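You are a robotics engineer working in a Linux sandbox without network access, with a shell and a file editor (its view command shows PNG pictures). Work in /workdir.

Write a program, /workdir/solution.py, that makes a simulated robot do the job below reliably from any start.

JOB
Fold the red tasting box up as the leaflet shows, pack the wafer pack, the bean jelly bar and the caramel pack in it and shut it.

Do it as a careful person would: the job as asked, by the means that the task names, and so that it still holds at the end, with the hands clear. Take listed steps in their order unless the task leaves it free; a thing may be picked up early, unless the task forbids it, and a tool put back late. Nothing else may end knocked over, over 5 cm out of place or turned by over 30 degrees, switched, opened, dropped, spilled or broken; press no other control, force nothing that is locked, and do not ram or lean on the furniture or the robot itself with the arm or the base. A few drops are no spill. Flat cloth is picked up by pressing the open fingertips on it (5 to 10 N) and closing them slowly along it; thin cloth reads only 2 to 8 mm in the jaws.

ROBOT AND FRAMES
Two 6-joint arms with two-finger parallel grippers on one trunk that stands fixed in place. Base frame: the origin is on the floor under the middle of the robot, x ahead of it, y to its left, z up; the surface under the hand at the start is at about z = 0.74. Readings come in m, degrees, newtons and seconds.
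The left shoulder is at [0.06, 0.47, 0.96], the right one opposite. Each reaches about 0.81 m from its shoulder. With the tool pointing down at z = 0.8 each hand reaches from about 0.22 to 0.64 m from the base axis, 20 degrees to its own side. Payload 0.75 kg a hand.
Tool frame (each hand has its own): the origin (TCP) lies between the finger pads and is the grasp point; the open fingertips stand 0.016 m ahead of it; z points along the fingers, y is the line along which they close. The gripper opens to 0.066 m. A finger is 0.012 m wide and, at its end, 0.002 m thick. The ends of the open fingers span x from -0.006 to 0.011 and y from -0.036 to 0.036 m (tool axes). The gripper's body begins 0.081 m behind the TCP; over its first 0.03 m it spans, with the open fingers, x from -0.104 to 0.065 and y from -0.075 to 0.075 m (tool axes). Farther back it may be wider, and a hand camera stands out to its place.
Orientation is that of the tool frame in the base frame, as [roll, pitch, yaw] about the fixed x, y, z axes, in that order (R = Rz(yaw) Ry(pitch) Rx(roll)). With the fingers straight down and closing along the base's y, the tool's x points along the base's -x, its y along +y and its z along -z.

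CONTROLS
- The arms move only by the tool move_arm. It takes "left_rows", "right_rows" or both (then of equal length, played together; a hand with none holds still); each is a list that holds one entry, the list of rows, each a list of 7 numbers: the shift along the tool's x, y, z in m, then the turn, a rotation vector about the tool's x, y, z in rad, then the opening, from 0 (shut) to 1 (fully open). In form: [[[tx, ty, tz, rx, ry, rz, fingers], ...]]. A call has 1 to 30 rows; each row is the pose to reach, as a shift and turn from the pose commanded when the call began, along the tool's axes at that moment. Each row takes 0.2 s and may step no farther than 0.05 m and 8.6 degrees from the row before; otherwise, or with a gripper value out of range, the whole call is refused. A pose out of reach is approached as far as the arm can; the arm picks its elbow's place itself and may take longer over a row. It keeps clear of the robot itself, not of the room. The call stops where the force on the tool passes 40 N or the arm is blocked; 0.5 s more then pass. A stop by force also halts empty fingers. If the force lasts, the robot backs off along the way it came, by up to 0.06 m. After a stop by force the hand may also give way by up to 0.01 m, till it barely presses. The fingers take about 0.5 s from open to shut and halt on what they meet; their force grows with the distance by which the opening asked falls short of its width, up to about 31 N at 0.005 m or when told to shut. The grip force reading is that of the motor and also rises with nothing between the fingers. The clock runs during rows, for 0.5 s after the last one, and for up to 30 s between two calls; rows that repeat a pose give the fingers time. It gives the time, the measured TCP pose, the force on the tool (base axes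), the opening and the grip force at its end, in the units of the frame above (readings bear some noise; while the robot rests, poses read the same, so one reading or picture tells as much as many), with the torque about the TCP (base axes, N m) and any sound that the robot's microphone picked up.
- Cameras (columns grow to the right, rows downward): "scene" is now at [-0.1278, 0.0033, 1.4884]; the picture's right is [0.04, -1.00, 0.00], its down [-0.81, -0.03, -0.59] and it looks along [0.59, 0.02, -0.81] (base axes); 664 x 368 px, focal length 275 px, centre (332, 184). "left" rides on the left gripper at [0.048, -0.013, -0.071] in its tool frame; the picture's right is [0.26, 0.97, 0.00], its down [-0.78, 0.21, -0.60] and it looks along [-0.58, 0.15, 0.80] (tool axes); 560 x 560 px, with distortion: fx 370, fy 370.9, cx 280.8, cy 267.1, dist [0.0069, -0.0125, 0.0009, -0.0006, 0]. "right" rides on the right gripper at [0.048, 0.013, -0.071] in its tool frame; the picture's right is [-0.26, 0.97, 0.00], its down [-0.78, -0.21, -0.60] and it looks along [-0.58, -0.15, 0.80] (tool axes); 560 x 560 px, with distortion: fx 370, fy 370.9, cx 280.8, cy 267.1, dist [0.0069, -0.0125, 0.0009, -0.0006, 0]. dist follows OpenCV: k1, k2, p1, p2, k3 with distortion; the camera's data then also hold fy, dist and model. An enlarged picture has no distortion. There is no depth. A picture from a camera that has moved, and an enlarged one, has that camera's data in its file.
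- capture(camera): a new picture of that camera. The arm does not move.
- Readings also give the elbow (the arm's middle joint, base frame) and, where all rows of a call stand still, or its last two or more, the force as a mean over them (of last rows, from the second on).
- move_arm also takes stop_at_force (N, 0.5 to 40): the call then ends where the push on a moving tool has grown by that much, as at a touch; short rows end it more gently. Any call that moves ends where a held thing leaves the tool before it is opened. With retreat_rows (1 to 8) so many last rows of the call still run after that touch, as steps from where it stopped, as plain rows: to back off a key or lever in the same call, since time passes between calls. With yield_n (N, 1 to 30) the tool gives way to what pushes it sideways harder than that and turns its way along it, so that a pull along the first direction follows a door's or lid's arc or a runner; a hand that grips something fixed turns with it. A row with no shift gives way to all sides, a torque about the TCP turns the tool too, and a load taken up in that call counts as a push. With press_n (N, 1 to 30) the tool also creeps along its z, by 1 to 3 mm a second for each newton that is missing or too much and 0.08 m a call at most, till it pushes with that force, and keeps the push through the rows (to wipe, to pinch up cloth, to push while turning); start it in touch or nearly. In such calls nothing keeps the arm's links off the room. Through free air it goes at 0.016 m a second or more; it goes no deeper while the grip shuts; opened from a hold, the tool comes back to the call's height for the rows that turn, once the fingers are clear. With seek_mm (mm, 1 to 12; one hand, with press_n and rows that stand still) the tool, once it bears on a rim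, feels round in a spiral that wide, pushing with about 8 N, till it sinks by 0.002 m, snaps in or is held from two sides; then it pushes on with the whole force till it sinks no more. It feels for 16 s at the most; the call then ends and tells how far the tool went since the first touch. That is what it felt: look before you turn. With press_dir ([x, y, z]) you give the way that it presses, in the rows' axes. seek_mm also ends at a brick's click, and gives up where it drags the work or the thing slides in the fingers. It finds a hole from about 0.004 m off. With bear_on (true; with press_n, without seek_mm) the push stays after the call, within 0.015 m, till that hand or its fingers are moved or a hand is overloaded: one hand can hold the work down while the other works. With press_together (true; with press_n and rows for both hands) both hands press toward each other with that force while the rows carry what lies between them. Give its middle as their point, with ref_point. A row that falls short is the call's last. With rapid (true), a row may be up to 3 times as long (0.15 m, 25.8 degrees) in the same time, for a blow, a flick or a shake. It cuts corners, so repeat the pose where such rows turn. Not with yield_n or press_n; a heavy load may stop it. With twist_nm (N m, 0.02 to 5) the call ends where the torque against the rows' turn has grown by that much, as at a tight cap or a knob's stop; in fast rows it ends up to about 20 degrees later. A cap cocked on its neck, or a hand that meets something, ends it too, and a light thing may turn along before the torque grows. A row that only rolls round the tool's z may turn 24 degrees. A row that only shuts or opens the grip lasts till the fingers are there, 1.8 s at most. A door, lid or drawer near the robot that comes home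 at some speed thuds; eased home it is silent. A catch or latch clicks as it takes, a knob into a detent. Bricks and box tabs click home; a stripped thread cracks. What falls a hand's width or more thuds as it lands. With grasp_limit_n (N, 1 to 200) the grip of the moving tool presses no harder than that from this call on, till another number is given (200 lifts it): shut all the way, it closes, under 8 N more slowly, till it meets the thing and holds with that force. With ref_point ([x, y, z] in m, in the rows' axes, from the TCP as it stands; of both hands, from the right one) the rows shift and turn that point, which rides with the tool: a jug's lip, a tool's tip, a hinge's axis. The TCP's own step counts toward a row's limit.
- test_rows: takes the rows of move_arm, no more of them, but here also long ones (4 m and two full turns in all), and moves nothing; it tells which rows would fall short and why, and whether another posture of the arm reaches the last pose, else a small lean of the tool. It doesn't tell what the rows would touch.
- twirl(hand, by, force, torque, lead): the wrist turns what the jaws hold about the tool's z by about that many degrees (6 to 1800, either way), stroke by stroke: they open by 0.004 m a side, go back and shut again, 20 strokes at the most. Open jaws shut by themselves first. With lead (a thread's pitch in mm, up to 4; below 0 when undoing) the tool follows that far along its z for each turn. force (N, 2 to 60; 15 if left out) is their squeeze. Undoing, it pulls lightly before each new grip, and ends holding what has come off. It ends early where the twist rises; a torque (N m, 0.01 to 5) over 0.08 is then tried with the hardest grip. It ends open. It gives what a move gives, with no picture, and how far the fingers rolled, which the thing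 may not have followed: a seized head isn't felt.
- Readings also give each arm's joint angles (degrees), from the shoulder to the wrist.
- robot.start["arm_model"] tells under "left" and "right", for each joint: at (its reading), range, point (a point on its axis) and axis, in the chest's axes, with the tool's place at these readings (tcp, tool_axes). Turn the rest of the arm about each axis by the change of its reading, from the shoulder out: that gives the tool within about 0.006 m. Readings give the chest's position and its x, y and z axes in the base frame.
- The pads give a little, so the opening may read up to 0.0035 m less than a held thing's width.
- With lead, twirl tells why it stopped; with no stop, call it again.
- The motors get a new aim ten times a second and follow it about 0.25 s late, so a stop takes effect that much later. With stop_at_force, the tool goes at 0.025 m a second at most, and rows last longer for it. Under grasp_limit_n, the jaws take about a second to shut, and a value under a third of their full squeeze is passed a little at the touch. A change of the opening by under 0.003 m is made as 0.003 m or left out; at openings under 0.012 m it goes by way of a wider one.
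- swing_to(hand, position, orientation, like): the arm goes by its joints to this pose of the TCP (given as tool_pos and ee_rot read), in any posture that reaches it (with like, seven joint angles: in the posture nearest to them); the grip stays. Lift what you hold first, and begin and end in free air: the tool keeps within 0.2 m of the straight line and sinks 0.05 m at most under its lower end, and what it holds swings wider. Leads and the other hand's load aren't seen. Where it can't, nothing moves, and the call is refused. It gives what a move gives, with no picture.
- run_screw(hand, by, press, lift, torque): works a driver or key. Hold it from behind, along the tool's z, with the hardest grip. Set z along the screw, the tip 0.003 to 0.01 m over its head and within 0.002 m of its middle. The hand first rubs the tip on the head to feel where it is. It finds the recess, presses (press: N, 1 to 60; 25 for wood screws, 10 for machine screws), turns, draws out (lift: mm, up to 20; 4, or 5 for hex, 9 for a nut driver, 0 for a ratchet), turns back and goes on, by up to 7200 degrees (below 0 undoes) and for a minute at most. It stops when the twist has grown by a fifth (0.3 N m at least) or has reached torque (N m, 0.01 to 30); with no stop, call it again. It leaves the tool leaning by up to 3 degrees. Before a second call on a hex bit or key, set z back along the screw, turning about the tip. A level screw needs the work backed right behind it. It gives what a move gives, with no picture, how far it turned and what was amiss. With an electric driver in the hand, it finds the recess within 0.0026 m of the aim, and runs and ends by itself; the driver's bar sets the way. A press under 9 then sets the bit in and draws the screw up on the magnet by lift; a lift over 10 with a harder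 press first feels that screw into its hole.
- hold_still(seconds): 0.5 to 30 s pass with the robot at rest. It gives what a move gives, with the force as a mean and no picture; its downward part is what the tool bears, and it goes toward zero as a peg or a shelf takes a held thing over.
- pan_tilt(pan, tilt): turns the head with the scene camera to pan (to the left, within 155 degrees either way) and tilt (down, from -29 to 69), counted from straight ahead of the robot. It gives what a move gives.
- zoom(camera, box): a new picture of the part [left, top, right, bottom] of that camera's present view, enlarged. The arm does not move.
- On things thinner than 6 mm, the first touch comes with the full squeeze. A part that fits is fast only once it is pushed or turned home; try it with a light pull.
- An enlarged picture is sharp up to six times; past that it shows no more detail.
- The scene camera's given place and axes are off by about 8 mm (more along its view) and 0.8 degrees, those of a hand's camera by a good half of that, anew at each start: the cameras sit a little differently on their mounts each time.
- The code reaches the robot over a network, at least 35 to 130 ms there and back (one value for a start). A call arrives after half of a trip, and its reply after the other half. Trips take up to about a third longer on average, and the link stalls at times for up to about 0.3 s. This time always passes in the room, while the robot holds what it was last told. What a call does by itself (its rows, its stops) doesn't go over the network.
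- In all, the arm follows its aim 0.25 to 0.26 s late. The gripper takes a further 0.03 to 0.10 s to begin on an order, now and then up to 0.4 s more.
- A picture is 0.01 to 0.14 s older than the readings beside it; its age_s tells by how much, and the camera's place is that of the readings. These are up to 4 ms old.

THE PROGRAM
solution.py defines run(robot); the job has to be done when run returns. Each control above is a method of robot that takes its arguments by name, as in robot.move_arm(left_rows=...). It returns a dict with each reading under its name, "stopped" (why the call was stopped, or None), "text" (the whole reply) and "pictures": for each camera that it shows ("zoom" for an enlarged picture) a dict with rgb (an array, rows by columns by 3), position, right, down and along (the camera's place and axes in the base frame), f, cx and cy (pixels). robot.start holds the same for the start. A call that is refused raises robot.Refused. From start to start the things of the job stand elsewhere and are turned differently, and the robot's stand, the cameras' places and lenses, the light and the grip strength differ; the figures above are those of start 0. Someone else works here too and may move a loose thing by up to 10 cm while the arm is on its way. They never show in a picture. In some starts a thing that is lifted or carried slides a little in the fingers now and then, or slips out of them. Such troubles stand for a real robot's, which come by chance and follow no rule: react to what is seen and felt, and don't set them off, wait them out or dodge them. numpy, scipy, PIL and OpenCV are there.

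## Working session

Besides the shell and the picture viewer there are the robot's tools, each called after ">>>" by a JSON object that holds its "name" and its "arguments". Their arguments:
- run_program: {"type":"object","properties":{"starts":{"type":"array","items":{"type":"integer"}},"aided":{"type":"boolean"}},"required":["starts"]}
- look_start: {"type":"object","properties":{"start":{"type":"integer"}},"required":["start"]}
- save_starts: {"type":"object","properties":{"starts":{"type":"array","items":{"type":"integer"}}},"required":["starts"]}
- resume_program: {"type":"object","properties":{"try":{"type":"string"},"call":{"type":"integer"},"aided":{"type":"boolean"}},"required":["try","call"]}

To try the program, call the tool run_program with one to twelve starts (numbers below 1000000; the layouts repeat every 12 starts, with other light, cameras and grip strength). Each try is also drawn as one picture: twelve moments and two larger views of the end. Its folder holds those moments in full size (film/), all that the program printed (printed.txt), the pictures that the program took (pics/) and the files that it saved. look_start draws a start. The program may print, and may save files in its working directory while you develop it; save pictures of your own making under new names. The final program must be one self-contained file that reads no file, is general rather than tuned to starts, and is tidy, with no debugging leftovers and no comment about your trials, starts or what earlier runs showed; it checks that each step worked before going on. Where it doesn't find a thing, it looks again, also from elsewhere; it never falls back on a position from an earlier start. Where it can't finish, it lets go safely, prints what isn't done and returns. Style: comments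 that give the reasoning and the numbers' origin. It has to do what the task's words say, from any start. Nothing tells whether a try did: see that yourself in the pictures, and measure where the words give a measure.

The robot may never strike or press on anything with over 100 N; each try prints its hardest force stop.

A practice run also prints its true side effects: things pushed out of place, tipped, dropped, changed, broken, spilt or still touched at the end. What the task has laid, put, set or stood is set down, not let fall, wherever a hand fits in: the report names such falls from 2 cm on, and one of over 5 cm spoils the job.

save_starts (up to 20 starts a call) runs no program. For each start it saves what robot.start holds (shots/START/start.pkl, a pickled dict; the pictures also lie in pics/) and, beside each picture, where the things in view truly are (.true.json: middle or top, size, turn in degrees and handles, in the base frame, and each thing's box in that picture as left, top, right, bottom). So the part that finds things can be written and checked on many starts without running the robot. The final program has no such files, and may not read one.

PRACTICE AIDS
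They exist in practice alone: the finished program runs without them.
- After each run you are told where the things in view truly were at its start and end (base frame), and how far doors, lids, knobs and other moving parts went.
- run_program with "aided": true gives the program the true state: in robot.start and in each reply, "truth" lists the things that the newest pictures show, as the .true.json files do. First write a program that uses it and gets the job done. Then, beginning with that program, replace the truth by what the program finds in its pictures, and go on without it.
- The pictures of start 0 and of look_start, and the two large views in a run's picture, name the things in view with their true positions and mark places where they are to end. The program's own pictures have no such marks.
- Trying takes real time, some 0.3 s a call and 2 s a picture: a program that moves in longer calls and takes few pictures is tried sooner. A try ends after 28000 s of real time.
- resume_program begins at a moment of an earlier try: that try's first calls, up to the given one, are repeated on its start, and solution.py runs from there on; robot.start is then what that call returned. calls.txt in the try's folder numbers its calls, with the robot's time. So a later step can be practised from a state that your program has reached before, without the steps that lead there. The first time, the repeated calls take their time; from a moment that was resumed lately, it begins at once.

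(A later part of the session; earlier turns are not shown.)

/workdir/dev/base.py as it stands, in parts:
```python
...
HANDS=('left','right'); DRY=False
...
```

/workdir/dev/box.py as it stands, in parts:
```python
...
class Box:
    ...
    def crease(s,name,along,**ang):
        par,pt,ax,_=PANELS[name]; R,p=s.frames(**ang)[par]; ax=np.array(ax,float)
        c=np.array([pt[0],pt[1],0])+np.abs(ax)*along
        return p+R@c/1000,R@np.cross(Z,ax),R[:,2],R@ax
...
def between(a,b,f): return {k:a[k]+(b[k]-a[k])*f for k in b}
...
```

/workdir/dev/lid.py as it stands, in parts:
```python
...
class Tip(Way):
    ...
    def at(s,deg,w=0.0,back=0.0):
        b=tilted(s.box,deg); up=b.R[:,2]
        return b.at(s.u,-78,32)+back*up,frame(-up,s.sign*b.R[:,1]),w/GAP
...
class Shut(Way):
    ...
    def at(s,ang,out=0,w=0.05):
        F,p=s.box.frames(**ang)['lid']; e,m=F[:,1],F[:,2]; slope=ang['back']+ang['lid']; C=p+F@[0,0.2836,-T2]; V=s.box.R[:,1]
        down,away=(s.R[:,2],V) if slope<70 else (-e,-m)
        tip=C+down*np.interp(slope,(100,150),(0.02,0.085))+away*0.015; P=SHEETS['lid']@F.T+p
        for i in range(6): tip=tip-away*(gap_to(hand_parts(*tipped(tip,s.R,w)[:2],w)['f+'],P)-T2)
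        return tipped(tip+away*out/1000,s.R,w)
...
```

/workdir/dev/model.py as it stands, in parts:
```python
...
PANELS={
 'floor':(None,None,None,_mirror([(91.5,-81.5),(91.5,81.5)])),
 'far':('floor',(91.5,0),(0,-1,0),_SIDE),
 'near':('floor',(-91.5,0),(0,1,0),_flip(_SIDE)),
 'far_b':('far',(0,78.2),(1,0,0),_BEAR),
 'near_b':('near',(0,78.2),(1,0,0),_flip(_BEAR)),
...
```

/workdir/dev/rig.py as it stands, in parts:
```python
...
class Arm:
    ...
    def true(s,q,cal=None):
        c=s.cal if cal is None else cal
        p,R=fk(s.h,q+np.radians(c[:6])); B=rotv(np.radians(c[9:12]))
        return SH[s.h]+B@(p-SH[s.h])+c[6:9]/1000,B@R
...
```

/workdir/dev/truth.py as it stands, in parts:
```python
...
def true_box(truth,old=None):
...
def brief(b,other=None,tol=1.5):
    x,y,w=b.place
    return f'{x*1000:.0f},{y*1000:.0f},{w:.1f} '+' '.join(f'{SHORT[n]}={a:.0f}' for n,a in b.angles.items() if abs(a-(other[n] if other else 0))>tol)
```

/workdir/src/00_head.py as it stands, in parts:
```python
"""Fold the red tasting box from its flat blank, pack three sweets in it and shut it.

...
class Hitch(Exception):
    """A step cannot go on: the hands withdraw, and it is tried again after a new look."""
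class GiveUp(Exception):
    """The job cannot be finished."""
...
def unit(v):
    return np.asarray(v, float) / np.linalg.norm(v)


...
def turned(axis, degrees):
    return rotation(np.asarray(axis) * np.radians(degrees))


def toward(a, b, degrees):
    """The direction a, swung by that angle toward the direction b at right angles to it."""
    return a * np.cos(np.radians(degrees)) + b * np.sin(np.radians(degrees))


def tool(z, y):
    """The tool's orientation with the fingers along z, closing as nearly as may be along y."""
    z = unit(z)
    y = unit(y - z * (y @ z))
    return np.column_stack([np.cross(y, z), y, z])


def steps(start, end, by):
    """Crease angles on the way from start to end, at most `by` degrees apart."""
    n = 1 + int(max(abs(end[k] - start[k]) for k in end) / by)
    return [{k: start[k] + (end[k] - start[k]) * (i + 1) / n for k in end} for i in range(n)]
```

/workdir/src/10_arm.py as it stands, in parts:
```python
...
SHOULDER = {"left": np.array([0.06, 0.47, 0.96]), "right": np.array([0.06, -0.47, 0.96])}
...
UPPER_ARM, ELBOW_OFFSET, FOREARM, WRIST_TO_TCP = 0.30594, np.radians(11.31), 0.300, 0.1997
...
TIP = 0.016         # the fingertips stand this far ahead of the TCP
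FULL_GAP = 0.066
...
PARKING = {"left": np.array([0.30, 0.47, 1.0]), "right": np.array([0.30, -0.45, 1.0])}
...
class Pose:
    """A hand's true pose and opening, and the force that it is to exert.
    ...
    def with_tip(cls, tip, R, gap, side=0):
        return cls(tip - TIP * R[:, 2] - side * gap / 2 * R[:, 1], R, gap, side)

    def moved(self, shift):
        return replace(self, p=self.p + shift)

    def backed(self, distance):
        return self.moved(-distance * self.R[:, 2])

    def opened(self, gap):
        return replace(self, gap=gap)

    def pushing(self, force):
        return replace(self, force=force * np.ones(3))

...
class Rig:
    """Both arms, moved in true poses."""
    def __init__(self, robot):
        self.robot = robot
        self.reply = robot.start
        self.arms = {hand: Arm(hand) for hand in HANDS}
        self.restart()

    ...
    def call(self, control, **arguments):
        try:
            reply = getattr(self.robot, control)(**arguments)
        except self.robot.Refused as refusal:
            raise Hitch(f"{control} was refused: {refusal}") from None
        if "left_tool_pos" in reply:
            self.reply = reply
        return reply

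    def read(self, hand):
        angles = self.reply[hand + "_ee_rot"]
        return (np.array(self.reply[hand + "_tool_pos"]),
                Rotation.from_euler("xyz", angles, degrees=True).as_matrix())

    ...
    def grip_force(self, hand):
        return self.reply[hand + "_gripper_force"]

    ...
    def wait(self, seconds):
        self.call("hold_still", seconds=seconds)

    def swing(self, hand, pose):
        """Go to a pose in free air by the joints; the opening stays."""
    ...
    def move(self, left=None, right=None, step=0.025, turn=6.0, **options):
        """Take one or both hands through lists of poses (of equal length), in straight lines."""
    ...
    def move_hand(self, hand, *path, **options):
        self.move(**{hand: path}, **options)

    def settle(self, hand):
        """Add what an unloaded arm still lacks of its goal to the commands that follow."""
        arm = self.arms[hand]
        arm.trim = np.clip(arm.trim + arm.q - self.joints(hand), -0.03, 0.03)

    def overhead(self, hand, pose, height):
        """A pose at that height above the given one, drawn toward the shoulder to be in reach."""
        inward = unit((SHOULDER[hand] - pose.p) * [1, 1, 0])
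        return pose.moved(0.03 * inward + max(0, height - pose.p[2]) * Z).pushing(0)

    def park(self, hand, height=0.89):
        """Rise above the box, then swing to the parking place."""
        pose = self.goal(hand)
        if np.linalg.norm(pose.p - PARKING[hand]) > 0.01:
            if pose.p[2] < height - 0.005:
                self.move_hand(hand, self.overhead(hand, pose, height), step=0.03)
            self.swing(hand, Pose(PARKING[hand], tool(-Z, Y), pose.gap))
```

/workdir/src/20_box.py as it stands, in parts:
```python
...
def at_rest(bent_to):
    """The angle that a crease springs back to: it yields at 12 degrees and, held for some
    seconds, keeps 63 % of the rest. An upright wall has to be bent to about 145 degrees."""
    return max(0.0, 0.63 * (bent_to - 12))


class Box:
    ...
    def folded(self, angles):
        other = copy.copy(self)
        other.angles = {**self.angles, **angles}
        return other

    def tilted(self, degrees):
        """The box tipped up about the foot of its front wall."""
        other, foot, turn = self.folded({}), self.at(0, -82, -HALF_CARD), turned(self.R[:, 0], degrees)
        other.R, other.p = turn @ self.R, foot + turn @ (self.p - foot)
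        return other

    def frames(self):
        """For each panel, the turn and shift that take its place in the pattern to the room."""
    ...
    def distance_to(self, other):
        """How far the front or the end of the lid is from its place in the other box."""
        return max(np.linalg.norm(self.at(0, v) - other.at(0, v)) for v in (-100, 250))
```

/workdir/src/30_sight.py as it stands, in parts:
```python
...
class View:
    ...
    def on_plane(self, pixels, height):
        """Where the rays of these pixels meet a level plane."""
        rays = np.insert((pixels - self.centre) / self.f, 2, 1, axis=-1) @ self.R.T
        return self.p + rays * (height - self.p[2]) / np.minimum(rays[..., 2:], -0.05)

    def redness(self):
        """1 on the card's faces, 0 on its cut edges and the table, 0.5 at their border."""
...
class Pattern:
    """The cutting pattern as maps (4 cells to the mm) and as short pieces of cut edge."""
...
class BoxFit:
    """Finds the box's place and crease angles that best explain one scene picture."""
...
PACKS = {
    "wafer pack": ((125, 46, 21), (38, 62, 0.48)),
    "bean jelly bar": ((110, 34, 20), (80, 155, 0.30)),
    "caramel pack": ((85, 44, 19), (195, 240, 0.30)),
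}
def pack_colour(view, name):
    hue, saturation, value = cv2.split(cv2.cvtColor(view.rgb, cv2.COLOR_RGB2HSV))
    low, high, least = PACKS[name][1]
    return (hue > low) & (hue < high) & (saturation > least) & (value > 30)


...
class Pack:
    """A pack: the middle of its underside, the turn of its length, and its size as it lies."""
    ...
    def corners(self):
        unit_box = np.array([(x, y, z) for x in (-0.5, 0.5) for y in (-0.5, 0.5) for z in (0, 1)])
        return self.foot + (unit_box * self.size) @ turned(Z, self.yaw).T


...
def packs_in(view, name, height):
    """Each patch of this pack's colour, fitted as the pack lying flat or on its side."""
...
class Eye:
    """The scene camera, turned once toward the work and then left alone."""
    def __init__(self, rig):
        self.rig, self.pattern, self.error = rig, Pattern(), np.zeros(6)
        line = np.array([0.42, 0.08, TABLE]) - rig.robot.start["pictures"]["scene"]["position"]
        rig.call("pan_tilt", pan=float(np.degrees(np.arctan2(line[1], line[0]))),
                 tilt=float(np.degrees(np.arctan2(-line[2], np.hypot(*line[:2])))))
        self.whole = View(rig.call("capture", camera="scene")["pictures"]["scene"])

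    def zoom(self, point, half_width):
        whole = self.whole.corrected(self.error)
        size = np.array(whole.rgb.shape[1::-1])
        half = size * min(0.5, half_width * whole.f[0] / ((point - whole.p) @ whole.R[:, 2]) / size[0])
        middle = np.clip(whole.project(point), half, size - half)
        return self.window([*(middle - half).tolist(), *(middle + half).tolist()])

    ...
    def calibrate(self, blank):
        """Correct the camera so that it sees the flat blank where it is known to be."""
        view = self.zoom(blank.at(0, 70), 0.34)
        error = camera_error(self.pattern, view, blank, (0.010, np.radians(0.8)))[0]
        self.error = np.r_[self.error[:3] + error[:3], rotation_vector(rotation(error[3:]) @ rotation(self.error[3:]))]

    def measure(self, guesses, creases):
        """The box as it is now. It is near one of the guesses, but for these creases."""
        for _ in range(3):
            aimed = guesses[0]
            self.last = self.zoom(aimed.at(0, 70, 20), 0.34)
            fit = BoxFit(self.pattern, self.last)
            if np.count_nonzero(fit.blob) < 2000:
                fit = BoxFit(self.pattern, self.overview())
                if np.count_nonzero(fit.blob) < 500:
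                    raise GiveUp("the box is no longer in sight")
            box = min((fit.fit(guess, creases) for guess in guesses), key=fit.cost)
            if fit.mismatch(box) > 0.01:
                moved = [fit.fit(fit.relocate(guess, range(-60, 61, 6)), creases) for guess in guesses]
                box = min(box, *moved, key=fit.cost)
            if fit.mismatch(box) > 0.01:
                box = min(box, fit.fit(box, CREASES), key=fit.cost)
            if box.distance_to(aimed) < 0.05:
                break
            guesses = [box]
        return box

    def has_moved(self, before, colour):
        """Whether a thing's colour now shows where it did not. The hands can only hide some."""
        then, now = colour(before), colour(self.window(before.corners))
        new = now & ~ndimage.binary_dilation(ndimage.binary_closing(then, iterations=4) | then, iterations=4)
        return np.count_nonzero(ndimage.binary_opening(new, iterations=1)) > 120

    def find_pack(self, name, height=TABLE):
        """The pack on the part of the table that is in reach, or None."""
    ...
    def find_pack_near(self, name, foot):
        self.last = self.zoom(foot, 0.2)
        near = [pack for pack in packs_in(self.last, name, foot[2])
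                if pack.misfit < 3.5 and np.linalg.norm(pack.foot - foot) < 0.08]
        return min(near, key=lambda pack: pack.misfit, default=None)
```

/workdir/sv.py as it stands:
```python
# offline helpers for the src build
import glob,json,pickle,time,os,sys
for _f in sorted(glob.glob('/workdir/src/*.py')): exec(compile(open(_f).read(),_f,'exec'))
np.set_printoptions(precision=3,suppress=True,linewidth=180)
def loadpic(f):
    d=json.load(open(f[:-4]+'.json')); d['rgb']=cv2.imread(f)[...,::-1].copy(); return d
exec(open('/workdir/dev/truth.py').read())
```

```bash
cd /workdir; cat > /tmp/lay.py <<'EOF'
exec(open('/workdir/sv.py').read())
img=np.full((3*420,4*330,3),255,np.uint8)
for s in range(12):
    T=json.load(open(f'shots/{s}/pics/000_scene.true.json'))['things']
    ox,oy=(s%4)*330,(s//4)*420
    def px(P): P=np.array(P)[...,:2]; return np.round(np.stack([ox+(P[...,0]-0.15)*450,oy+(0.60-P[...,1])*350*0+ (0.55-P[...,1])*380],-1)).astype(np.int32)
    def px(P): P=np.array(P)[...,:2]; return np.round(np.stack([ox+(P[...,0]-0.1)*380,oy+(0.57-P[...,1])*380],-1)).astype(np.int32)
    b=true_box(T); line=f'{s}: {brief(b)}'
    for bb,c in ((b,(0,0,255)),(Box(.425,.02,0),(200,200,200)),(Box(.365,.015,0),(200,150,150))):
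        for n,x in PANELS.items(): cv2.polylines(img,[px([bb.at(u,v,0,n) for u,v in x[3]])],True,c,1)
    for t in T:
        if t['name'].startswith('red tasting'): continue
        c=t.get('centre') or t.get('top'); 
        if 'size' not in t: print(t); continue
        P=Pack(np.array(c),t.get('yaw',0),np.array(t['size'])).corners()[[0,2,6,4]]
        cv2.polylines(img,[px(P)],True,(0,120,0),1); cv2.putText(img,t['name'][:4],tuple(px(c).tolist()),0,0.35,(0,0,0))
        if t['name'] in PACKS or 'leaf' in t['name']: line+=f" {t['name'][:4]} {c[0]:.2f},{c[1]:.2f},{t['yaw']:.0f}"
    print(line); cv2.putText(img,str(s),(ox+5,oy+20),0,0.6,(0,0,0))
cv2.imwrite('/tmp/lay.png',img)
EOF
python3 /tmp/lay.py
```

```text
0: 473,-3,1.8  wafe 0.49,-0.27,-8 bean 0.35,-0.26,17 cara 0.55,0.43,-29
1: 407,-27,-0.8  wafe 0.61,-0.23,-3 bean 0.33,-0.25,-39 cara 0.55,0.38,27
2: 452,98,0.1  wafe 0.54,-0.27,5 bean 0.38,-0.23,-17 cara 0.45,0.53,34
3: 426,19,22.7  wafe 0.55,-0.27,4 bean 0.39,-0.24,-25 cara 0.49,0.40,-10
4: 427,90,19.8  wafe 0.47,-0.21,3 bean 0.32,-0.26,3 cara 0.58,0.49,0
5: 399,15,-5.9  wafe 0.60,-0.25,32 bean 0.37,-0.23,-24 cara 0.35,0.45,-6
6: 391,13,-4.7  wafe 0.54,-0.28,23 bean 0.37,-0.23,-17 cara 0.39,0.42,25
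7: 434,21,18.2  wafe 0.71,-0.14,9 bean 0.45,-0.27,6 cara 0.44,0.46,37
8: 419,88,32.2  wafe 0.52,-0.25,23 bean 0.33,-0.25,10 cara 0.50,0.41,17
9: 445,-9,-15.4  wafe 0.52,-0.27,7 bean 0.37,-0.28,-1 cara 0.37,0.45,-5
10: 430,35,25.3  wafe 0.53,-0.28,-17 bean 0.34,-0.26,-19 cara 0.52,0.38,20
11: 374,34,-0.4  wafe 0.48,-0.25,-28 bean 0.34,-0.23,-2 cara 0.37,0.48,28
```

View /tmp/lay.png

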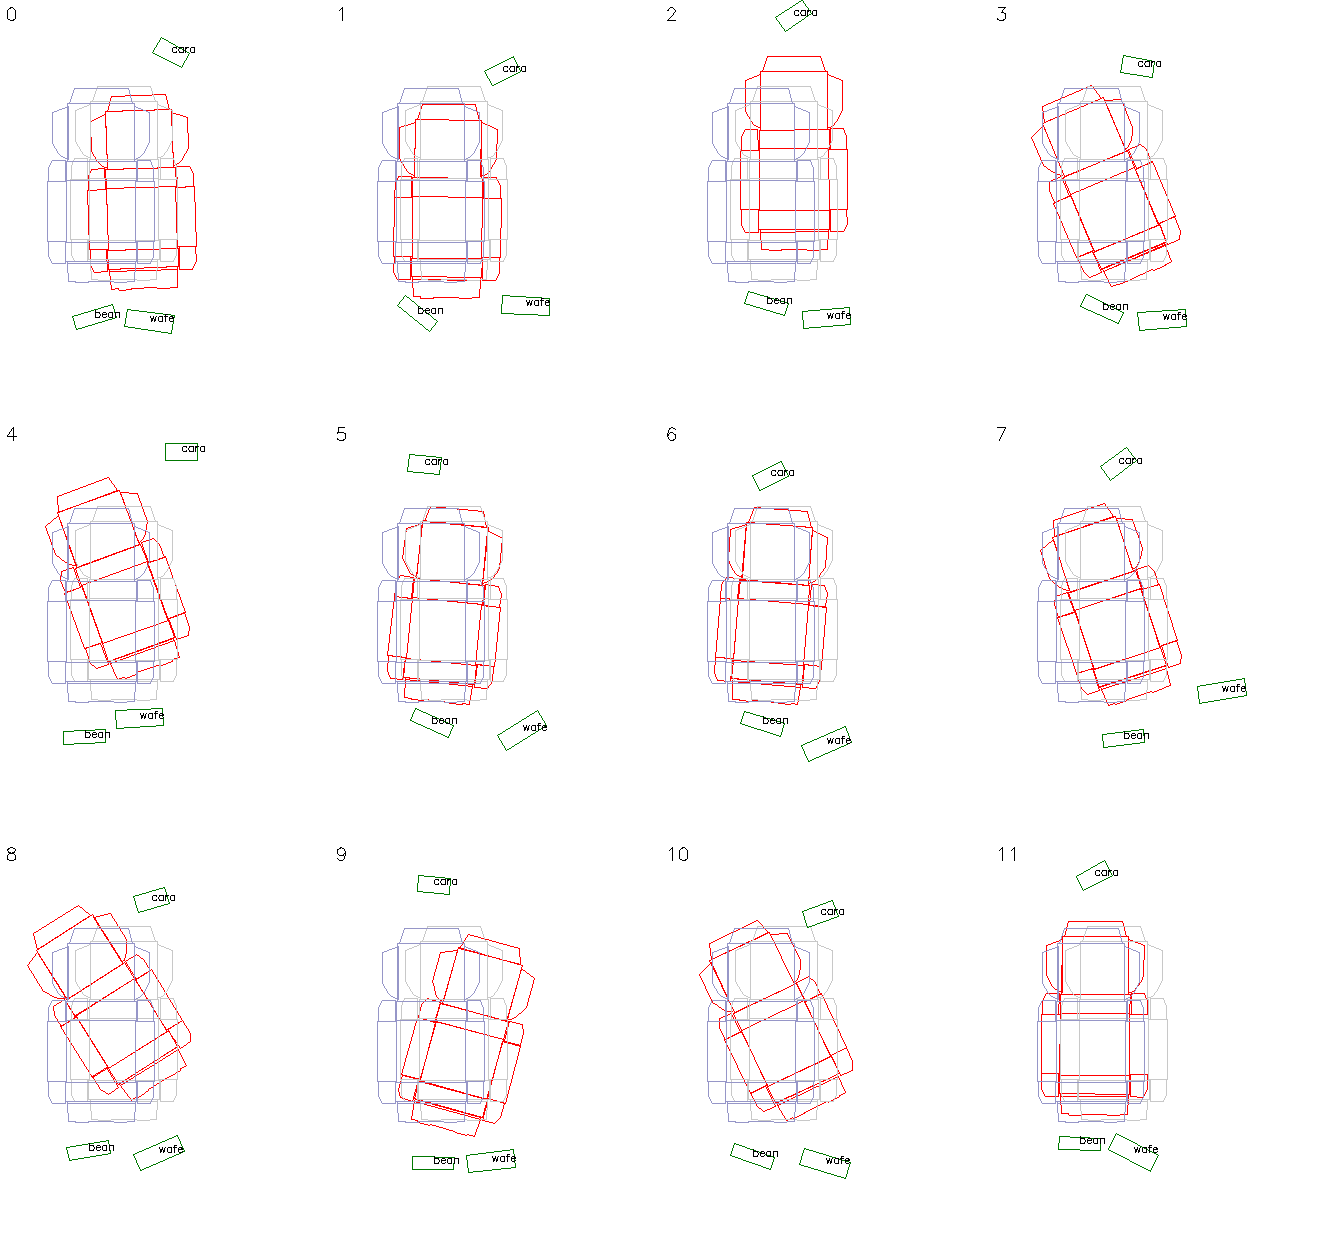

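```bash
cd /workdir; cat > src/45_bench.py <<'EOF'
# ---------------------------------------------------------------- ways of touching the box

OTHER = {"left": "right", "right": "left"}
# The four long edges of a finger, in mm from the middle of its tip: x, away from the other finger, z.
FINGER = np.vstack([np.linspace((6 * x, tip, 0), (22 * x, root, -51), 52)
                    for x in (-1, 1) for tip, root in ((0, 5), (2.5, 27))])


def pressing(box, u, v, camera, lean=0, gap=0.05, height=HALF_CARD):
    """Both fingertips set down on the box. The hand leans away from its camera's side."""
    z = toward(-Z, camera, lean)
    tip = box.at(u, v, height + 6 * np.sin(np.radians(lean)))
    return Pose.with_tip(tip, tool(z, np.cross(z, camera)), gap)


def against(pose, side, box, panel):
    """The pose, shifted square to a panel until one finger touches the panel's outer face."""
    R, p = box.frames()[panel]
    tip = pose.p + TIP * pose.R[:, 2] + side * pose.gap / 2 * pose.R[:, 1]
    _, v, height = ((tip + FINGER * [1, side, 1] @ pose.R.T * MM - p) @ R / MM).T
    extent = np.array(PANELS[panel][3])[:, 1]
    over = (v > extent.min()) & (v < extent.max())
    return pose.moved(-(height[over].max() + HALF_CARD) * MM * R[:, 2])


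@dataclass
class Pinch:
    """A grip that rides with a panel: its point (mm), the fingers' direction and their closing line."""
    panel: str
    point: tuple
    into: np.ndarray
    across: np.ndarray

    def at(self, box, gap=0.0):
        R = box.frames()[self.panel][0]
        return Pose(box.at(*self.point, self.panel), tool(R @ self.into, R @ self.across), gap)


class Pad:
    """The pad of one open finger, set against a panel's free edge to push the panel up.

    The hand is tilted by 6 degrees, so that the idle finger is clear of the card.
    """

    def __init__(self, box, panel, point, direction, camera, lean=0):
        self.box, self.panel, self.point, self.direction = box, panel, point, direction
        self.outward = box.R @ direction
        self.side = np.sign(np.cross(Z, self.outward) @ camera)
        self.down = toward(-Z, -self.outward, 6)
        self.R = tool(toward(self.down, camera, lean), self.side * toward(self.outward, -Z, 6))

    def edge(self, angles):
        """The edge's lower corner, the direction from the crease to it, and the panel's normal."""
        box = self.box.folded(angles)
        R = box.frames()[self.panel][0]
        return box.at(*self.point, -HALF_CARD, self.panel), R @ self.direction, R[:, 2]

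    def slope(self, angles):
        along = self.edge(angles)[1]
        return (np.degrees(np.arctan2(along[2], along @ self.outward)) + 45) % 360 - 45

    def force(self, angles, lengthwise, square):
        _, along, normal = self.edge(angles)
        return square * normal - lengthwise * along

    def at(self, angles, out=0, up=0):
        """The finger reaches 12 mm past the edge, or down to the table."""
        corner, along, _ = self.edge(angles)
        slope, table = self.slope(angles), TABLE + 0.005 * abs(self.R[2, 0])
        tip = corner + self.down * min(0.012, corner[2] - table) if slope < 84 else corner - 0.012 * along
        # The jaws narrow as the panel comes over, to stay clear of the other hand.
        gap = np.interp(slope, (50, 110), (0.045, 0.014))
        return Pose.with_tip(tip + (out * self.outward + up * Z) * MM, self.R, gap, self.side)

    def carried(self, start, angles, turn):
        """The finger stays on the edge as it met it at the start, and turns by that many degrees."""
        pose, turn = self.at(start), turned(np.cross(self.outward, Z), turn)
        return replace(pose, p=self.edge(angles)[0] + turn @ (pose.p - self.edge(start)[0]), R=turn @ pose.R)


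class Bench:
    """The robot, what it knows of the box, and the moves that all steps share."""

    def __init__(self, rig, eye, box):
        self.rig, self.eye = rig, eye
        self.box = self.expected = box

    def clear_height(self):
        """The TCP's height for travel: over the walls, or over the lid once that is raised."""
        return 1.0 if max(self.box["back"], self.expected["back"]) > 15 else 0.89

    def expect(self, angles):
        self.expected = self.box.folded(angles)

    def look(self):
        """Park the hands and measure the box. It may be as expected, as it was, or between."""
        for hand in HANDS:
            self.rig.park(hand, self.clear_height())
        creases = [name for name in CREASES if self.expected[name] != self.box[name]]
        guesses = [self.expected] if self.expected is self.box else [self.expected, self.box]
        self.box = self.expected = self.eye.measure(guesses, creases)

    def withdraw(self):
        """Let go of everything and back the fingers out, whatever they were doing."""
        for hand in HANDS:
            for _ in range(3):
                try:
                    if not self.rig.is_parked(hand):
                        self.release(hand, max(self.rig.width(hand) + 0.008, 0.02))
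                    break
                except Hitch:
                    continue

    def attempt(self, step, *arguments):
        try:
            step(self, *arguments)
        except Hitch as hitch:
            print(f"{step.__name__}: {hitch}; looking again")
            self.withdraw()
        self.look()

    def enter(self, check=True, **poses):
        """Bring parked hands to poses just short of the box, and see that it is still there."""
        height = self.clear_height()
        for hand, pose in poses.items():
            self.rig.swing(hand, self.rig.overhead(hand, pose, height))
        paths = {hand: [pose.moved(max(0, height - 0.04 - pose.p[2]) * Z), pose] for hand, pose in poses.items()}
        self.rig.move(**paths, step=0.03, grasp_limit_n=200)
        if check and self.eye.has_moved(self.eye.box_view, lambda view: view.redness() > 0.5):
            raise Hitch("the box has been moved")
        for hand in poses:
            self.rig.settle(hand)

    def enter_holding(self, hand, pose, holder, force):
        """Bring one hand to a pose, and hold the box down with the other."""
        self.enter(**{OTHER[hand]: holder.moved(0.006 * Z), hand: pose})
        self.press(OTHER[hand], holder, force)

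    def press(self, hand, pose, force):
        self.rig.move_hand(hand, *(pose.pushing(-share * force * Z) for share in (0, 0.5, 1)), step=0.008)

    def unpress(self, hand):
        pose = self.rig.goal(hand).pushing(0)
        self.rig.move_hand(hand, pose, pose.moved(0.02 * Z), pose.moved(0.07 * Z), step=0.03)

    def braced(self, hand, path, **options):
        """Move one hand while the one that holds the box leans against its push.

        The table's friction takes about half of that push; the soft arm has to take the rest.
        """
        holder = self.rig.goal(OTHER[hand])
        counter = [holder.pushing(holder.force * Z - 0.55 * pose.force * (X + Y)) for pose in path]
        self.rig.move(**{hand: path, OTHER[hand]: counter}, **options)

    def grip(self, hand, pose, force=200):
        self.rig.move_hand(hand, pose)
        self.rig.move_hand(hand, pose.opened(0), grasp_limit_n=force)
        # Pinched card reads 1.8 mm, shut fingers 0.
        if self.rig.width(hand) < 0.0008:
            raise Hitch(f"the {hand} hand has missed its grip")

    def release(self, hand, gap=0.035, back=0.04):
        pose = self.rig.goal(hand).pushing(0)
        self.rig.move_hand(hand, pose, pose.opened(gap), pose.opened(gap).backed(back))

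    def bend(self, hand, pinch, box, start, top, rest, seconds, by=12):
        """Bend a pinched panel, hold it while the crease sets, and ease it back to its rest.

        A panel that snaps back, or is pushed back, loses much of its set.
        """
        self.rig.move_hand(hand, *(pinch.at(box.folded(a)) for a in steps(start, top, by)), turn=8)
        self.rig.wait(seconds)
        self.rig.move_hand(hand, *(pinch.at(box.folded(a)) for a in steps(top, rest, by)), turn=8)


EOF
cat > src/50_fold.py <<'EOF'
# ---------------------------------------------------------------- moving the box

# The near side has to be 0.28 m ahead for a hand to get behind it past the robot's trunk.
NEAR_SIDE_PLACE = (0.425, 0.02, 0)
# Here both hands reach the rest of the box with their fingers upright.
WORK_PLACE = (0.365, 0.015, 0)


def drag(bench, goal):
    """Slide the flat blank under the fingertips of both hands."""
    paths = {}
    for hand, v in (("left", 230), ("right", -150)):
        start, end = (pressing(box, -20, v, -box.R[:, 0], gap=0.02) for box in (bench.box, goal))
        # The soft arms trail a dragged load by about 6 mm.
        beyond = end.moved(0.006 * unit(end.p - start.p))
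        paths[hand] = [start.moved(0.015 * Z), start, start.pushing(-4 * Z), beyond.pushing(-4 * Z),
                       end, end.moved(0.015 * Z)]
    bench.enter(**{hand: path[0] for hand, path in paths.items()})
    bench.rig.move(**paths, step=0.012)


def shift(bench, place):
    """Slide the box to a place: by a side wall if one stands in reach, else under the fingertips."""
    box = bench.box
    goal = bench.expected = Box(*place, box.angles)
    side, s = ("near side", -1) if box.p[0] > 0.35 else ("far side", 1)
    if box[side] < 70:
        drag(bench, goal)
        return
    hand, sign = ("left", 1) if box.p[1] > 0 else ("right", -1)
    pinch, upright = Pinch(side, (138 * s, 0, 0), -s * X, -s * sign * Z), {side: max(88, box[side])}
    start, end = pinch.at(box.folded(upright), 0.04), pinch.at(goal.folded(upright))
    bench.enter(**{hand: start.backed(0.025)})
    bench.grip(hand, start)
    bench.rig.move_hand(hand, end, step=0.015, turn=4)
    bench.rig.settle(hand)
    bench.rig.move_hand(hand, end)
    bench.release(hand, back=0.025)


# ---------------------------------------------------------------- pushing panels up

def angles_of(box, creases):
    return {name: box[name] for name in creases}


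def sprung_back(start, top):
    return {name: max(start[name], at_rest(angle)) for name, angle in top.items()}


def prise(bench, hand, pad, start, top, push, turn):
    """Lift a flat panel by the friction of a fingertip on its cut edge; return its new rest.

    No fingertip gets under card that lies flat. The crease resists with 3 to 5 N at the
    edge, which takes a push of some 15 N along the panel, and even so the tip slips off
    at 25 to 30 degrees. The set that remains is enough for a deeper seat the next time.
    """
    seat, inward = pad.at(start), -pad.outward
    bench.braced(hand, [pad.at(start, 4, 3), pad.at(start, 3).pushing(-5 * Z)]
                 + [seat.pushing(share * push * inward - 4 * Z) for share in (0.2, 0.6, 1)], step=0.01)

    def carried(angles, lengthwise, square):
        risen = pad.slope(angles) - pad.slope(start)
        return pad.carried(start, angles, turn * min(30, risen)).pushing(pad.force(angles, lengthwise, square))

    way = steps(start, top, 7)
    bench.braced(hand, [carried(angles, push, min(3, 1.5 * n)) for n, angles in enumerate(way, 1)], turn=8)
    held = bench.rig.grip_force(hand) > 2
    bench.rig.wait(4)
    # The panel trails the finger by about 4 degrees.
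    rest = sprung_back(start, {name: angle - 4 for name, angle in top.items()})
    way = steps(top, rest, 7)
    eased = [carried(angles, held * lengthwise, 0) for angles, lengthwise in zip(way, np.linspace(0.7 * push, 2, len(way)))]
    bench.braced(hand, eased + [eased[-1].moved(-0.008 * inward).pushing(0), pad.at(rest, 8, 4)], turn=8)
    return rest


def sweep(bench, hand, pad, start, stages, seconds, last_push=3.5):
    """Push a panel that stands off the table through these stages, and ease it back."""
    slope = pad.slope(start)
    # While the panel is low, only friction keeps its edge on the pad.
    push = np.interp(slope, (8, 20, 60), (14, 7, 2))
    bench.braced(hand, [pad.at(start, 6), pad.at(start, 3).pushing(-3 * (slope < 12) * Z),
                        pad.at(start).pushing(-push * pad.outward)], step=0.01)
    way = [angles for a, b in zip([start, *stages], stages) for angles in steps(a, b, 8)]
    path = [pad.at(a).pushing(pad.force(a, np.interp(pad.slope(a), (20, 70), (push, 0)), 3.5)) for a in way]
    bench.braced(hand, path + [path[-1].pushing(pad.force(way[-1], 0, last_push))])
    bench.rig.wait(seconds)
    free = pad.slope(sprung_back(start, way[-1])) - 12
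    back = [angles for angles in way[::-1] if pad.slope(angles) > free]
    bench.braced(hand, [pad.at(angles) for angles in back] + [pad.at(back[-1], 6), pad.at(back[-1], 6, 30)])


# ---------------------------------------------------------------- the leaflet's steps

def sign_of(panel):
    return -1 if panel.startswith("near") else 1


def start_side(bench, side):
    """Bend a flat side up by some 20 degrees. The holder stands in line with the hard push."""
    box, s = bench.box, sign_of(side)
    U, V, _ = box.R.T
    hand, lean = ("left", 12) if s > 0 else ("right", 0)
    pad, rest = Pad(box, side, (140.8 * s, 30), s * X, -s * V, lean), {side: max(0, box[side])}
    bench.expect({side: 22})
    bench.enter_holding(hand, pad.at(rest, 7, 12), pressing(box, -55 * s, 30, s * U, gap=0.06), 22)
    if rest[side] < 6:
        rest = prise(bench, hand, pad, rest, {side: 27}, 16, 0.7)
    prise(bench, hand, pad, rest, {side: 55}, 12, 0)
    bench.unpress(OTHER[hand])


def fold_side(bench, side):
    """Fold a side over as far as its ears let it, 142 degrees, so that it stays upright."""
    box, s = bench.box, sign_of(side)
    camera = -s * box.R[:, 1]
    hand, v, lean = ("left", 45, 10) if s > 0 else ("right", -25, 0)
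    pad, start = Pad(box, side, (140.8 * s, v), s * X, camera, lean), angles_of(box, [side])
    bench.expect({side: 85})
    bench.enter_holding(hand, pad.at(start, 7, 12), pressing(box, -25 * s, v - 68 * s, -camera, 30), 18)
    sweep(bench, hand, pad, start, [{side: 148}], 25, last_push=8)
    bench.unpress(OTHER[hand])


def fold_ear(bench, ear):
    """Pinch an ear and turn it in. Its side is held upright by the same grip."""
    box, s = bench.box, sign_of(ear)
    side = ear.split()[0] + " side"
    # The right hand leans by 8 degrees, which keeps its wrist clear of the trunk.
    hand, k, lean = ("left", 1, 0) if "back" in ear else ("right", -1, 8)
    pinch = Pinch(ear, (138 * s, 114 * k, 0), toward(-s * X, k * Y, lean), -k * Z)
    start, top, rest = ({side: 88, ear: angle} for angle in (box[ear], 147, at_rest(147)))
    first = pinch.at(box.folded(start), 0.05)
    bench.expect(rest)
    bench.enter_holding(hand, first.backed(0.025), pressing(box, 0, -50 * k, k * box.R[:, 1], 30), 10)
    bench.grip(hand, first, 20)
    bench.bend(hand, pinch, box, start, top, rest, 8)
    bench.release(hand, back=0.024)
    bench.unpress(OTHER[hand])


def front_at(*angles):
    return dict(zip(("front", "rim", "inner"), angles))


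def front_holder(box):
    return pressing(box, 0, 62, -box.R[:, 1], 15, 0.02)


def raise_front(bench):
    """Push the front wall up by the edge of the inner wall; its three creases share the bend."""
    box = bench.box
    pad, start = Pad(box, "inner", (0, -183.8), -Y, -box.R[:, 0]), angles_of(box, front_at(0, 0, 0))
    stages = [front_at(30, 20, 18), front_at(60, 25, 22), front_at(88, 32, 28)]
    bench.expect(sprung_back(start, stages[-1]))
    bench.enter_holding("right", pad.at(start, 7, 12), front_holder(box), 22)
    if pad.slope(start) < 6:
        start = prise(bench, "right", pad, start, front_at(7, 19, 17), 17, 0.7)
    sweep(bench, "right", pad, start, [a for a in stages if a["front"] > start["front"]], 3)
    bench.unpress("left")


def roll_front(bench):
    """Roll the inner wall over the ears with one finger, then squeeze it home with both."""
    box, rig = bench.box, bench.rig
    V = box.R[:, 1]

    def upright(tilt):
        return tool(toward(-Z, -V, tilt), V)

    def rolling(angles):
        # The finger at +y touches the inner wall 42 mm from its crease. As the wall comes
        # down, the hand straightens and the other finger closes in on the front wall.
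        rolled, state = sum(angles.values()), box.folded(angles)
        tilt = np.interp(rolled, (173, 209, 231, 248), (-25, -15, -5, 2))
        gap = np.interp(rolled, (136, 173, 209, 231, 248), (52, 60, 60, 48, 34)) * MM
        pose = Pose.with_tip(state.at(0, -179.5, 0, "inner"), upright(tilt), gap, 1)
        normal = state.frames()["inner"][0][:, 2]
        return against(pose, 1, state, "inner").pushing(np.interp(rolled, (60, 90, 200), (1, 3, 4.5)) * normal)

    def squeezing(v, tilt):
        return Pose.with_tip(box.at(0, v, 12), upright(tilt), 0)

    # The creases give way one after another: the front's first, the inner wall's last.
    start = angles_of(box, front_at(0, 0, 0))
    stages = [front_at(88, 26, 22), front_at(88, 60, 25), front_at(88, 95, 26), front_at(89, 97, 45)]
    stages = [a for a in stages if sum(a.values()) > sum(start.values())] + [front_at(89, 97, 62)]
    bench.expect(front_at(90, 81, 98))
    if box["front"] < 80:
        touch = rolling(start)
        first = touch.moved(-0.01 * unit(touch.force)).pushing(0)
        bench.enter_holding("right", first.moved(0.02 * Z), front_holder(box), 16)
        rig.clicks = 0
        rig.move_hand("right", first, *(rolling(angles) for a, b in zip([start, *stages], stages)
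                                        for angles in steps(a, b, 9)))
    else:
        first = squeezing(-70, 2).opened(0.05)
        bench.enter_holding("right", first.backed(0.05), front_holder(box), 16)
        rig.move_hand("right", first)
    rig.move_hand("right", *[squeezing(-73, 2).pushing(-4 * V - 3 * Z)] * 3)
    # The tabs jam on the floor just short of their slots; rocking the wall walks them in.
    for _ in range(4):
        for tilt in (-12, 4):
            rig.move_hand("right", *[squeezing(-77, tilt)] * 2, turn=4)
        if rig.clicks >= 2:
            break
    rig.move_hand("right", *[squeezing(-77, 0).pushing(-6 * Z)] * 2)
    bench.release("right", 0.026, 0.05)
    bench.unpress("left")


WINGS = ("near wing", "far wing")
LID_BEND = 128      # as far as a pinched wing or flap turns before the hand meets the lid


def fold_lid_parts(bench):
    """Tip the box up by its front wall, so that the wings and the flap can be pinched.

    They are too short and stiff to be prised off the table.
    """
    box, rig = bench.box, bench.rig
    wall, tilt, rest = Pinch("floor", (0, -78, 32), -Z, Y), 35, 0.6 * (LID_BEND - 12)
    parts = [name for name in (*WINGS, "flap") if box[name] < 50]

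    def tipped(degrees, angles=()):
        # In the air the lid sags under its own weight.
        sagging = min(1, degrees / 8)
        return box.tilted(degrees).folded({"back": box["back"] - 2 * sagging, "lid": box["lid"] - sagging, **dict(angles)})

    def take(pinch):
        first = pinch.at(tipped(tilt), 0.06)
        rig.park("left")
        bench.enter(check=False, left=first.backed(0.08))
        bench.grip("left", first)

    bench.expect(dict.fromkeys(parts, rest))
    bench.enter(right=wall.at(box, 0.04).backed(0.04))
    bench.grip("right", wall.at(box, 0.04))
    try:
        rig.move_hand("right", *(wall.at(box.tilted(a)).pushing(-3 * Z) for a in range(5, tilt + 1, 5)))
        for wing in set(parts) & set(WINGS):
            s = sign_of(wing)
            pinch = Pinch(wing, (116 * s, 254, 0), toward(-Y, -s * X, 15), -Z)
            take(pinch)
            bench.bend("left", pinch, tipped(tilt), {wing: box[wing]}, {wing: LID_BEND}, {wing: rest}, 5)
            bench.release("left", back=0.09)
        if "flap" in parts:
            pinch = Pinch("flap", (0, 318, 0), -Y, Z)
            take(pinch)
            # The box comes down while the flap goes up, which keeps the wrist in its range.
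            angles = np.linspace(max(0, box["flap"]), 90, 13)[1:]
            tilts = np.interp(angles, (0, 30, 60, 90), (tilt, 20, 8, 0))
            rig.move(left=[pinch.at(tipped(t, {"flap": a})) for t, a in zip(tilts, angles)],
                     right=[wall.at(box.tilted(t)).pushing(-3 * Z) for t in tilts], turn=8)
            bench.bend("left", pinch, box, {"flap": 90}, {"flap": LID_BEND}, {"flap": rest}, 5)
            bench.release("left")
    except Hitch:
        bench.release("left", FULL_GAP, 0.09)
        raise
    finally:
        now = np.degrees(np.arccos(min(1, -rig.goal("right").R[2, 2])))
        rig.move_hand("right", *(wall.at(box.tilted(a)) for a in np.linspace(now, 0, 8)))
    bench.release("right", 0.04)


def overbend_wing(bench, wing):
    """Press a wing on to 155 degrees, so that it stays just past upright and clears the side."""
    box, s = bench.box, sign_of(wing)
    V = box.R[:, 1]
    pad, start = Pad(box, wing, (128 * s, 225), s * X, -V), angles_of(box, [wing])
    bench.expect({wing: 92})
    bench.enter_holding("left", pad.at(start, 7, 12), pressing(box, 0, 40, -V, -10), 16)
    sweep(bench, "left", pad, start, [{wing: 155}], 12)
    bench.unpress("right")


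def raise_back(bench):
    """Lift the lid by a wing until the back wall is upright. It stays at about half of that."""
    box = bench.box
    pinch = Pinch("near wing", (-120, 210, 0), toward(X, -Y, 50), Z)
    start, top, rest = ({"near wing": 90, "back": angle} for angle in (box["back"], 90, at_rest(90)))
    first = pinch.at(box.folded(start), 0.04)
    bench.enter_holding("left", first.backed(0.04), pressing(box, 35, -40, -box.R[:, 1], gap=0.02), 10)
    bench.expect({"back": 43})
    bench.grip("left", first)
    bench.bend("left", pinch, box, start, top, rest, 10, by=6)
    bench.release("left", back=0.05)
    bench.unpress("right")


def shut(bench):
    """Push the lid over with the left hand, then tuck the flap in and press with the right.

    The flap has been left short of upright on purpose: sprung against the front wall,
    it is what keeps the lid down.
    """
    box, rig = bench.box, bench.rig
    U, V, _ = box.R.T

    def pushing_over(angles, out=0):
        # The fingertips slide down the lid as it comes over, to leave its end to the other hand.
        state, R = box.folded(angles), tool(toward(-Z, -V, 40), -U)
        v = 283.6 - np.interp(angles["back"] + angles["lid"], (100, 150), (20, 85))
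        pose = against(Pose.with_tip(state.at(0, v, 0, "lid"), R, 0.05), 1, state, "lid")
        return pose.moved(-out * MM * state.frames()["lid"][0][:, 2])

    def tucking(lid, flap):
        # One fingertip is on the lid and one on the flap, with their crease between them.
        state = box.folded({"back": 90, "lid": lid, "flap": flap})
        upper, lower = state.at(0, 272.6, -HALF_CARD, "lid"), state.at(0, 306.6, -HALF_CARD, "flap")
        R = tool(np.cross(upper - lower, U) * -np.sign(np.cross(upper - lower, U)[2]), upper - lower)
        return Pose.with_tip(lower, R, np.linalg.norm(upper - lower), -1)

    def closing(lid, gap, side):
        state = box.folded({"back": 90, "lid": lid})
        return Pose.with_tip(state.at(0, 269, -HALF_CARD, "lid"), tool(V - 1.7 * Z, V), gap, side)

    # The lid's crease gives way only once the back wall stands against its ears.
    start, flap = angles_of(box, ("back", "lid")), box["flap"]
    stages = [{"back": back, "lid": max(lid, min(start["lid"], 63))} for back, lid in ((70, 2), (90, 8), (90, 63))]
    way = [angles for a, b in zip([start, *stages], stages) for angles in steps(a, b, 5)]
    rim = Pose.with_tip(box.at(0, -77, 52.5), tool(V - Z, V), 0.004, -1)
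    bench.enter_holding("left", pushing_over(start, 12).moved(0.03 * Z), rim, 12)
    bench.expect({"back": 88, "lid": 94, "flap": 86})
    rig.move_hand("left", pushing_over(start, 12), *map(pushing_over, way))
    rig.move_hand("right", rim, rim.backed(0.03), rim.backed(0.03).moved(0.05 * Z - 0.02 * V).opened(0.02),
                  tucking(62, flap).backed(0.03), tucking(62, flap).backed(0.008), tucking(65, flap), turn=5)
    # With the lid held by the right hand, the left goes to hold the box at its back edge.
    free, back_edge = pushing_over(way[-1], 15), pressing(box, 0, 82, -V, 26, height=48.4)
    rig.move_hand("left", free, free.moved(0.06 * V), back_edge.moved(0.012 * Z))
    rig.settle("left")
    bench.press("left", back_edge, 14)
    for lid, flap, force in ((66, flap + 12, 1.5), (68, 95, 3), (70, 110, 4), (74, 110, 4), (77, 108, 4), (79, 104, 4)):
        rig.move_hand("right", *[tucking(lid, flap).pushing(force * V)] * 2, turn=4)
    for pose, force in ((closing(80, 0.012, 1), 1), (closing(85, 0.004, -1), 3),
                        (closing(90, 0.004, -1), 5), (closing(91, 0.004, -1), 9)):
        rig.move_hand("right", *[pose.pushing(-force * Z)] * 2, turn=4)
    rig.wait(20)
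    bench.unpress("left")
    bench.unpress("right")


EOF
cat > src/60_pack.py <<'EOF'
# ---------------------------------------------------------------- packing

# The packs lie side by side with their lengths along v. Each is lowered where the fingers
# have room and then slid over; the jelly bar so pushes the wafer pack on toward the wall.
# name: u where it is lowered and u where it is let go, in mm
SLOTS = {"wafer pack": (-35, -43), "bean jelly bar": (20, -9), "caramel pack": (43, 43)}
GRIP_DEPTH = 0.009      # the wedge-shaped fingers take up less room the less deep they reach
GRIP_FORCE = 5          # soft food keeps a dent from 7 N on


def pack_grip(pack, camera, lean, gap):
    """The hand across the pack's middle. It leans along the pack, toward its camera's side."""
    z = toward(-Z, -camera, lean)
    return Pose.with_tip(pack.foot + (pack.size[2] - GRIP_DEPTH) * Z, tool(z, np.cross(z, camera)), gap)


def reach_for(rig, pack):
    """The nearer hand, the end of the pack that faces its shoulder, and the least lean that reaches."""
    hand = "left" if pack.foot[1] > 0.1 else "right"
    camera = pack.along * np.sign(pack.along @ (SHOULDER[hand] - pack.foot))
    for lean in range(0, 46, 5):
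        pose = pack_grip(pack, camera, lean, FULL_GAP)
        if np.linalg.norm(pose.p - WRIST_TO_TCP * pose.R[:, 2] - SHOULDER[hand]) < 0.588:
            break
    return hand, camera, lean


def is_packed(bench, name):
    """Whether the pack's wrapper shows inside the walls, and clear of where the wings come down."""
    view, box = bench.eye.box_view, bench.box
    length, width, height = PACKS[name][0]
    mask = ndimage.binary_opening(pack_colour(view, name), iterations=1)
    points = view.on_plane(np.argwhere(mask)[:, ::-1], TABLE + (2 * HALF_CARD + height) * MM)
    u, v, _ = ((points - box.p) @ box.R / MM).T
    near = (np.abs(u) < 110) & (np.abs(v) < 100)
    pixel = np.linalg.norm(view.p - box.p) / view.f[0] / MM
    if np.count_nonzero(near) * pixel ** 2 < 0.15 * length * width:
        return False
    return np.percentile(np.abs(u[near]), 99) < 88 and np.percentile(np.abs(v[near]), 99) < 80


def put_in(bench, name):
    """Pick a pack up and set it down in its slot."""
    rig, eye, box = bench.rig, bench.eye, bench.box
    pack = eye.find_pack(name)
    if pack is None:
        raise Hitch(f"the {name} is not in sight")
    seen = eye.pack_view
    hand, camera, lean = reach_for(rig, pack)
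    grip = pack_grip(pack, camera, lean, FULL_GAP)
    rig.swing(hand, rig.overhead(hand, grip, 0.87))
    rig.move_hand(hand, grip.moved(0.06 * Z), grip.moved(0.02 * Z))
    if eye.has_moved(seen, lambda view: pack_colour(view, name)):
        raise Hitch(f"the {name} has been moved")
    rig.settle(hand)
    bench.grip(hand, grip, GRIP_FORCE)
    width = rig.width(hand)
    if abs(width - pack.size[1]) > 0.008:
        raise Hitch(f"the {name} is not square in the fingers")
    # The left hand has to cross the raised lid.
    V, height = box.R[:, 1], 0.985 if hand == "left" else 0.86
    lowered, slid = (pack_grip(replace(pack, foot=box.at(u, 3, HALF_CARD)), V if hand == "left" else -V, lean, 0)
                     for u in SLOTS[name])
    lifted = grip.opened(0).moved(0.03 * Z)
    rig.move_hand(hand, lifted, step=0.01)
    rig.move_hand(hand, rig.overhead(hand, lifted, height), rig.overhead(hand, lowered, height),
                  lowered.moved(0.07 * Z))
    rig.settle(hand)
    rig.move_hand(hand, lowered.moved(0.07 * Z), lowered.moved(0.004 * Z), slid.moved(0.004 * Z),
                  slid.pushing(-1.5 * Z), step=0.01)
    free = slid.opened(pack.size[1] + 0.006)
    rig.move_hand(hand, free, free.moved(0.02 * Z), free.moved(0.08 * Z), step=0.015)


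EOF
cat > src/70_run.py <<'EOF'
# ---------------------------------------------------------------- the job

def bring(bench, place):
    """Have the box within 15 mm of a place, from which all the steps' reaches are reckoned."""
    for _ in range(4):
        if bench.box.distance_to(Box(*place)) < 0.015:
            return
        bench.attempt(shift, place)
    if bench.box.distance_to(Box(*place)) > 0.03:
        raise GiveUp("the box cannot be brought into reach")


def achieve(bench, aim, done, step, *arguments, place=WORK_PLACE, tries=5):
    """Repeat a step until the scene camera shows that it has taken."""
    for _ in range(tries):
        if done(bench.box):
            return
        bring(bench, place)
        bench.attempt(step, *arguments)
    if not done(bench.box):
        raise GiveUp(aim + " has not worked")


def fold_sides(bench):
    for side, place in (("near side", NEAR_SIDE_PLACE), ("far side", WORK_PLACE)):
        achieve(bench, f"lifting the {side}", lambda box: box[side] > 12, start_side, side, place=place, tries=8)
        achieve(bench, f"folding the {side}", lambda box: box[side] > 78, fold_side, side, place=place)


def fold_ears(bench):
    for ear in ("near back ear", "far back ear", "near front ear", "far front ear"):
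        achieve(bench, f"folding the {ear}", lambda box: box[ear] > 72, fold_ear, ear)


def fold_front(bench):
    achieve(bench, "raising the front wall", lambda box: box["front"] > 30, raise_front, tries=8)
    achieve(bench, "locking the front wall", lambda box: box["front"] > 80 and bench.rig.clicks >= 2, roll_front)


def fold_lid(bench):
    achieve(bench, "folding the wings and the flap",
            lambda box: min(box[name] for name in (*WINGS, "flap")) >= 50, fold_lid_parts)
    for wing in WINGS:
        achieve(bench, f"setting the {wing} upright", lambda box: box[wing] > 85, overbend_wing, wing)
    achieve(bench, "raising the back wall", lambda box: box["back"] > 25, raise_back)


def pack_sweets(bench):
    for name in SLOTS:
        achieve(bench, f"packing the {name}", lambda box: is_packed(bench, name), put_in, name)


def shut_lid(bench):
    achieve(bench, "shutting the lid", lambda box: box["back"] + box["lid"] > 174, shut)


STAGES = {"sides": fold_sides, "ears": fold_ears, "front wall": fold_front, "lid and back wall": fold_lid,
          "packing": pack_sweets, "shutting": shut_lid}


def set_up(rig):
    for hand in HANDS:
        rig.park(hand)
    eye = Eye(rig)
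    for _ in range(3):
        try:
            bench = Bench(rig, eye, calibrate(rig, eye))
            bench.look()
            return bench
        except Hitch as hitch:
            print(f"{hitch}; looking again")
    raise GiveUp("the hands cannot be calibrated on the blank")


def run(robot):
    rig, to_do = Rig(robot), dict(STAGES)
    try:
        bench = set_up(rig)
        for name, stage in STAGES.items():
            stage(bench)
            del to_do[name]
        print("The box is folded, packed and shut.")
    except (GiveUp, Hitch) as reason:
        print(f"Stopped: {reason}. Not done: {', '.join(to_do)}.")
EOF
python3 - <<'EOF'
import re
p='/workdir/src/10_arm.py'; s=open(p).read()
s=s.replace('''        self.reply = robot.start
        self.arms''','''        self.reply = robot.start
        self.clicks = 0
        self.arms''')
s=s.replace('''            self.reply = reply
        return reply''','''            self.reply = reply
        self.clicks += str(reply.get("heard")).count("click")
        return reply''')
s=s.replace('''    def park(self, hand, height=0.89):
        """Rise above the box, then swing to the parking place."""
        pose = self.goal(hand)
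        if np.linalg.norm(pose.p - PARKING[hand]) > 0.01:''','''    def is_parked(self, hand):
        return np.linalg.norm(self.goal(hand).p - PARKING[hand]) < 0.01

    def park(self, hand, height=0.89):
        """Rise above the box, then swing to the parking place."""
        pose = self.goal(hand)
        if not self.is_parked(hand):''')
open(p,'w').write(s)
p='/workdir/src/30_sight.py'; s=open(p).read()
s=s.replace('''            self.last = self.zoom(aimed.at(0, 70, 20), 0.34)
            fit = BoxFit(self.pattern, self.last)''','''            self.box_view = self.zoom(aimed.at(0, 70, 20), 0.34)
            fit = BoxFit(self.pattern, self.box_view)''')
s=s.replace('''        self.last = self.zoom(foot, 0.2)
        near = [pack for pack in packs_in(self.last, name, foot[2])''','''        self.pack_view = self.zoom(foot, 0.2)
        near = [pack for pack in packs_in(self.pack_view, name, foot[2])''')
s=s.replace('''        self.rig, self.pattern, self.error = rig, Pattern(), np.zeros(6)
''','''        self.rig, self.pattern, self.error = rig, Pattern(), np.zeros(6)
        self.box_view = self.pack_view = None
''')
open(p,'w').write(s)
EOF
grep -h NOTE runs/042*/printed.txt | head -3; python3 -c "exec(open('/workdir/sv.py').read())"
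```

```text
NOTE 19 heard click, click
```

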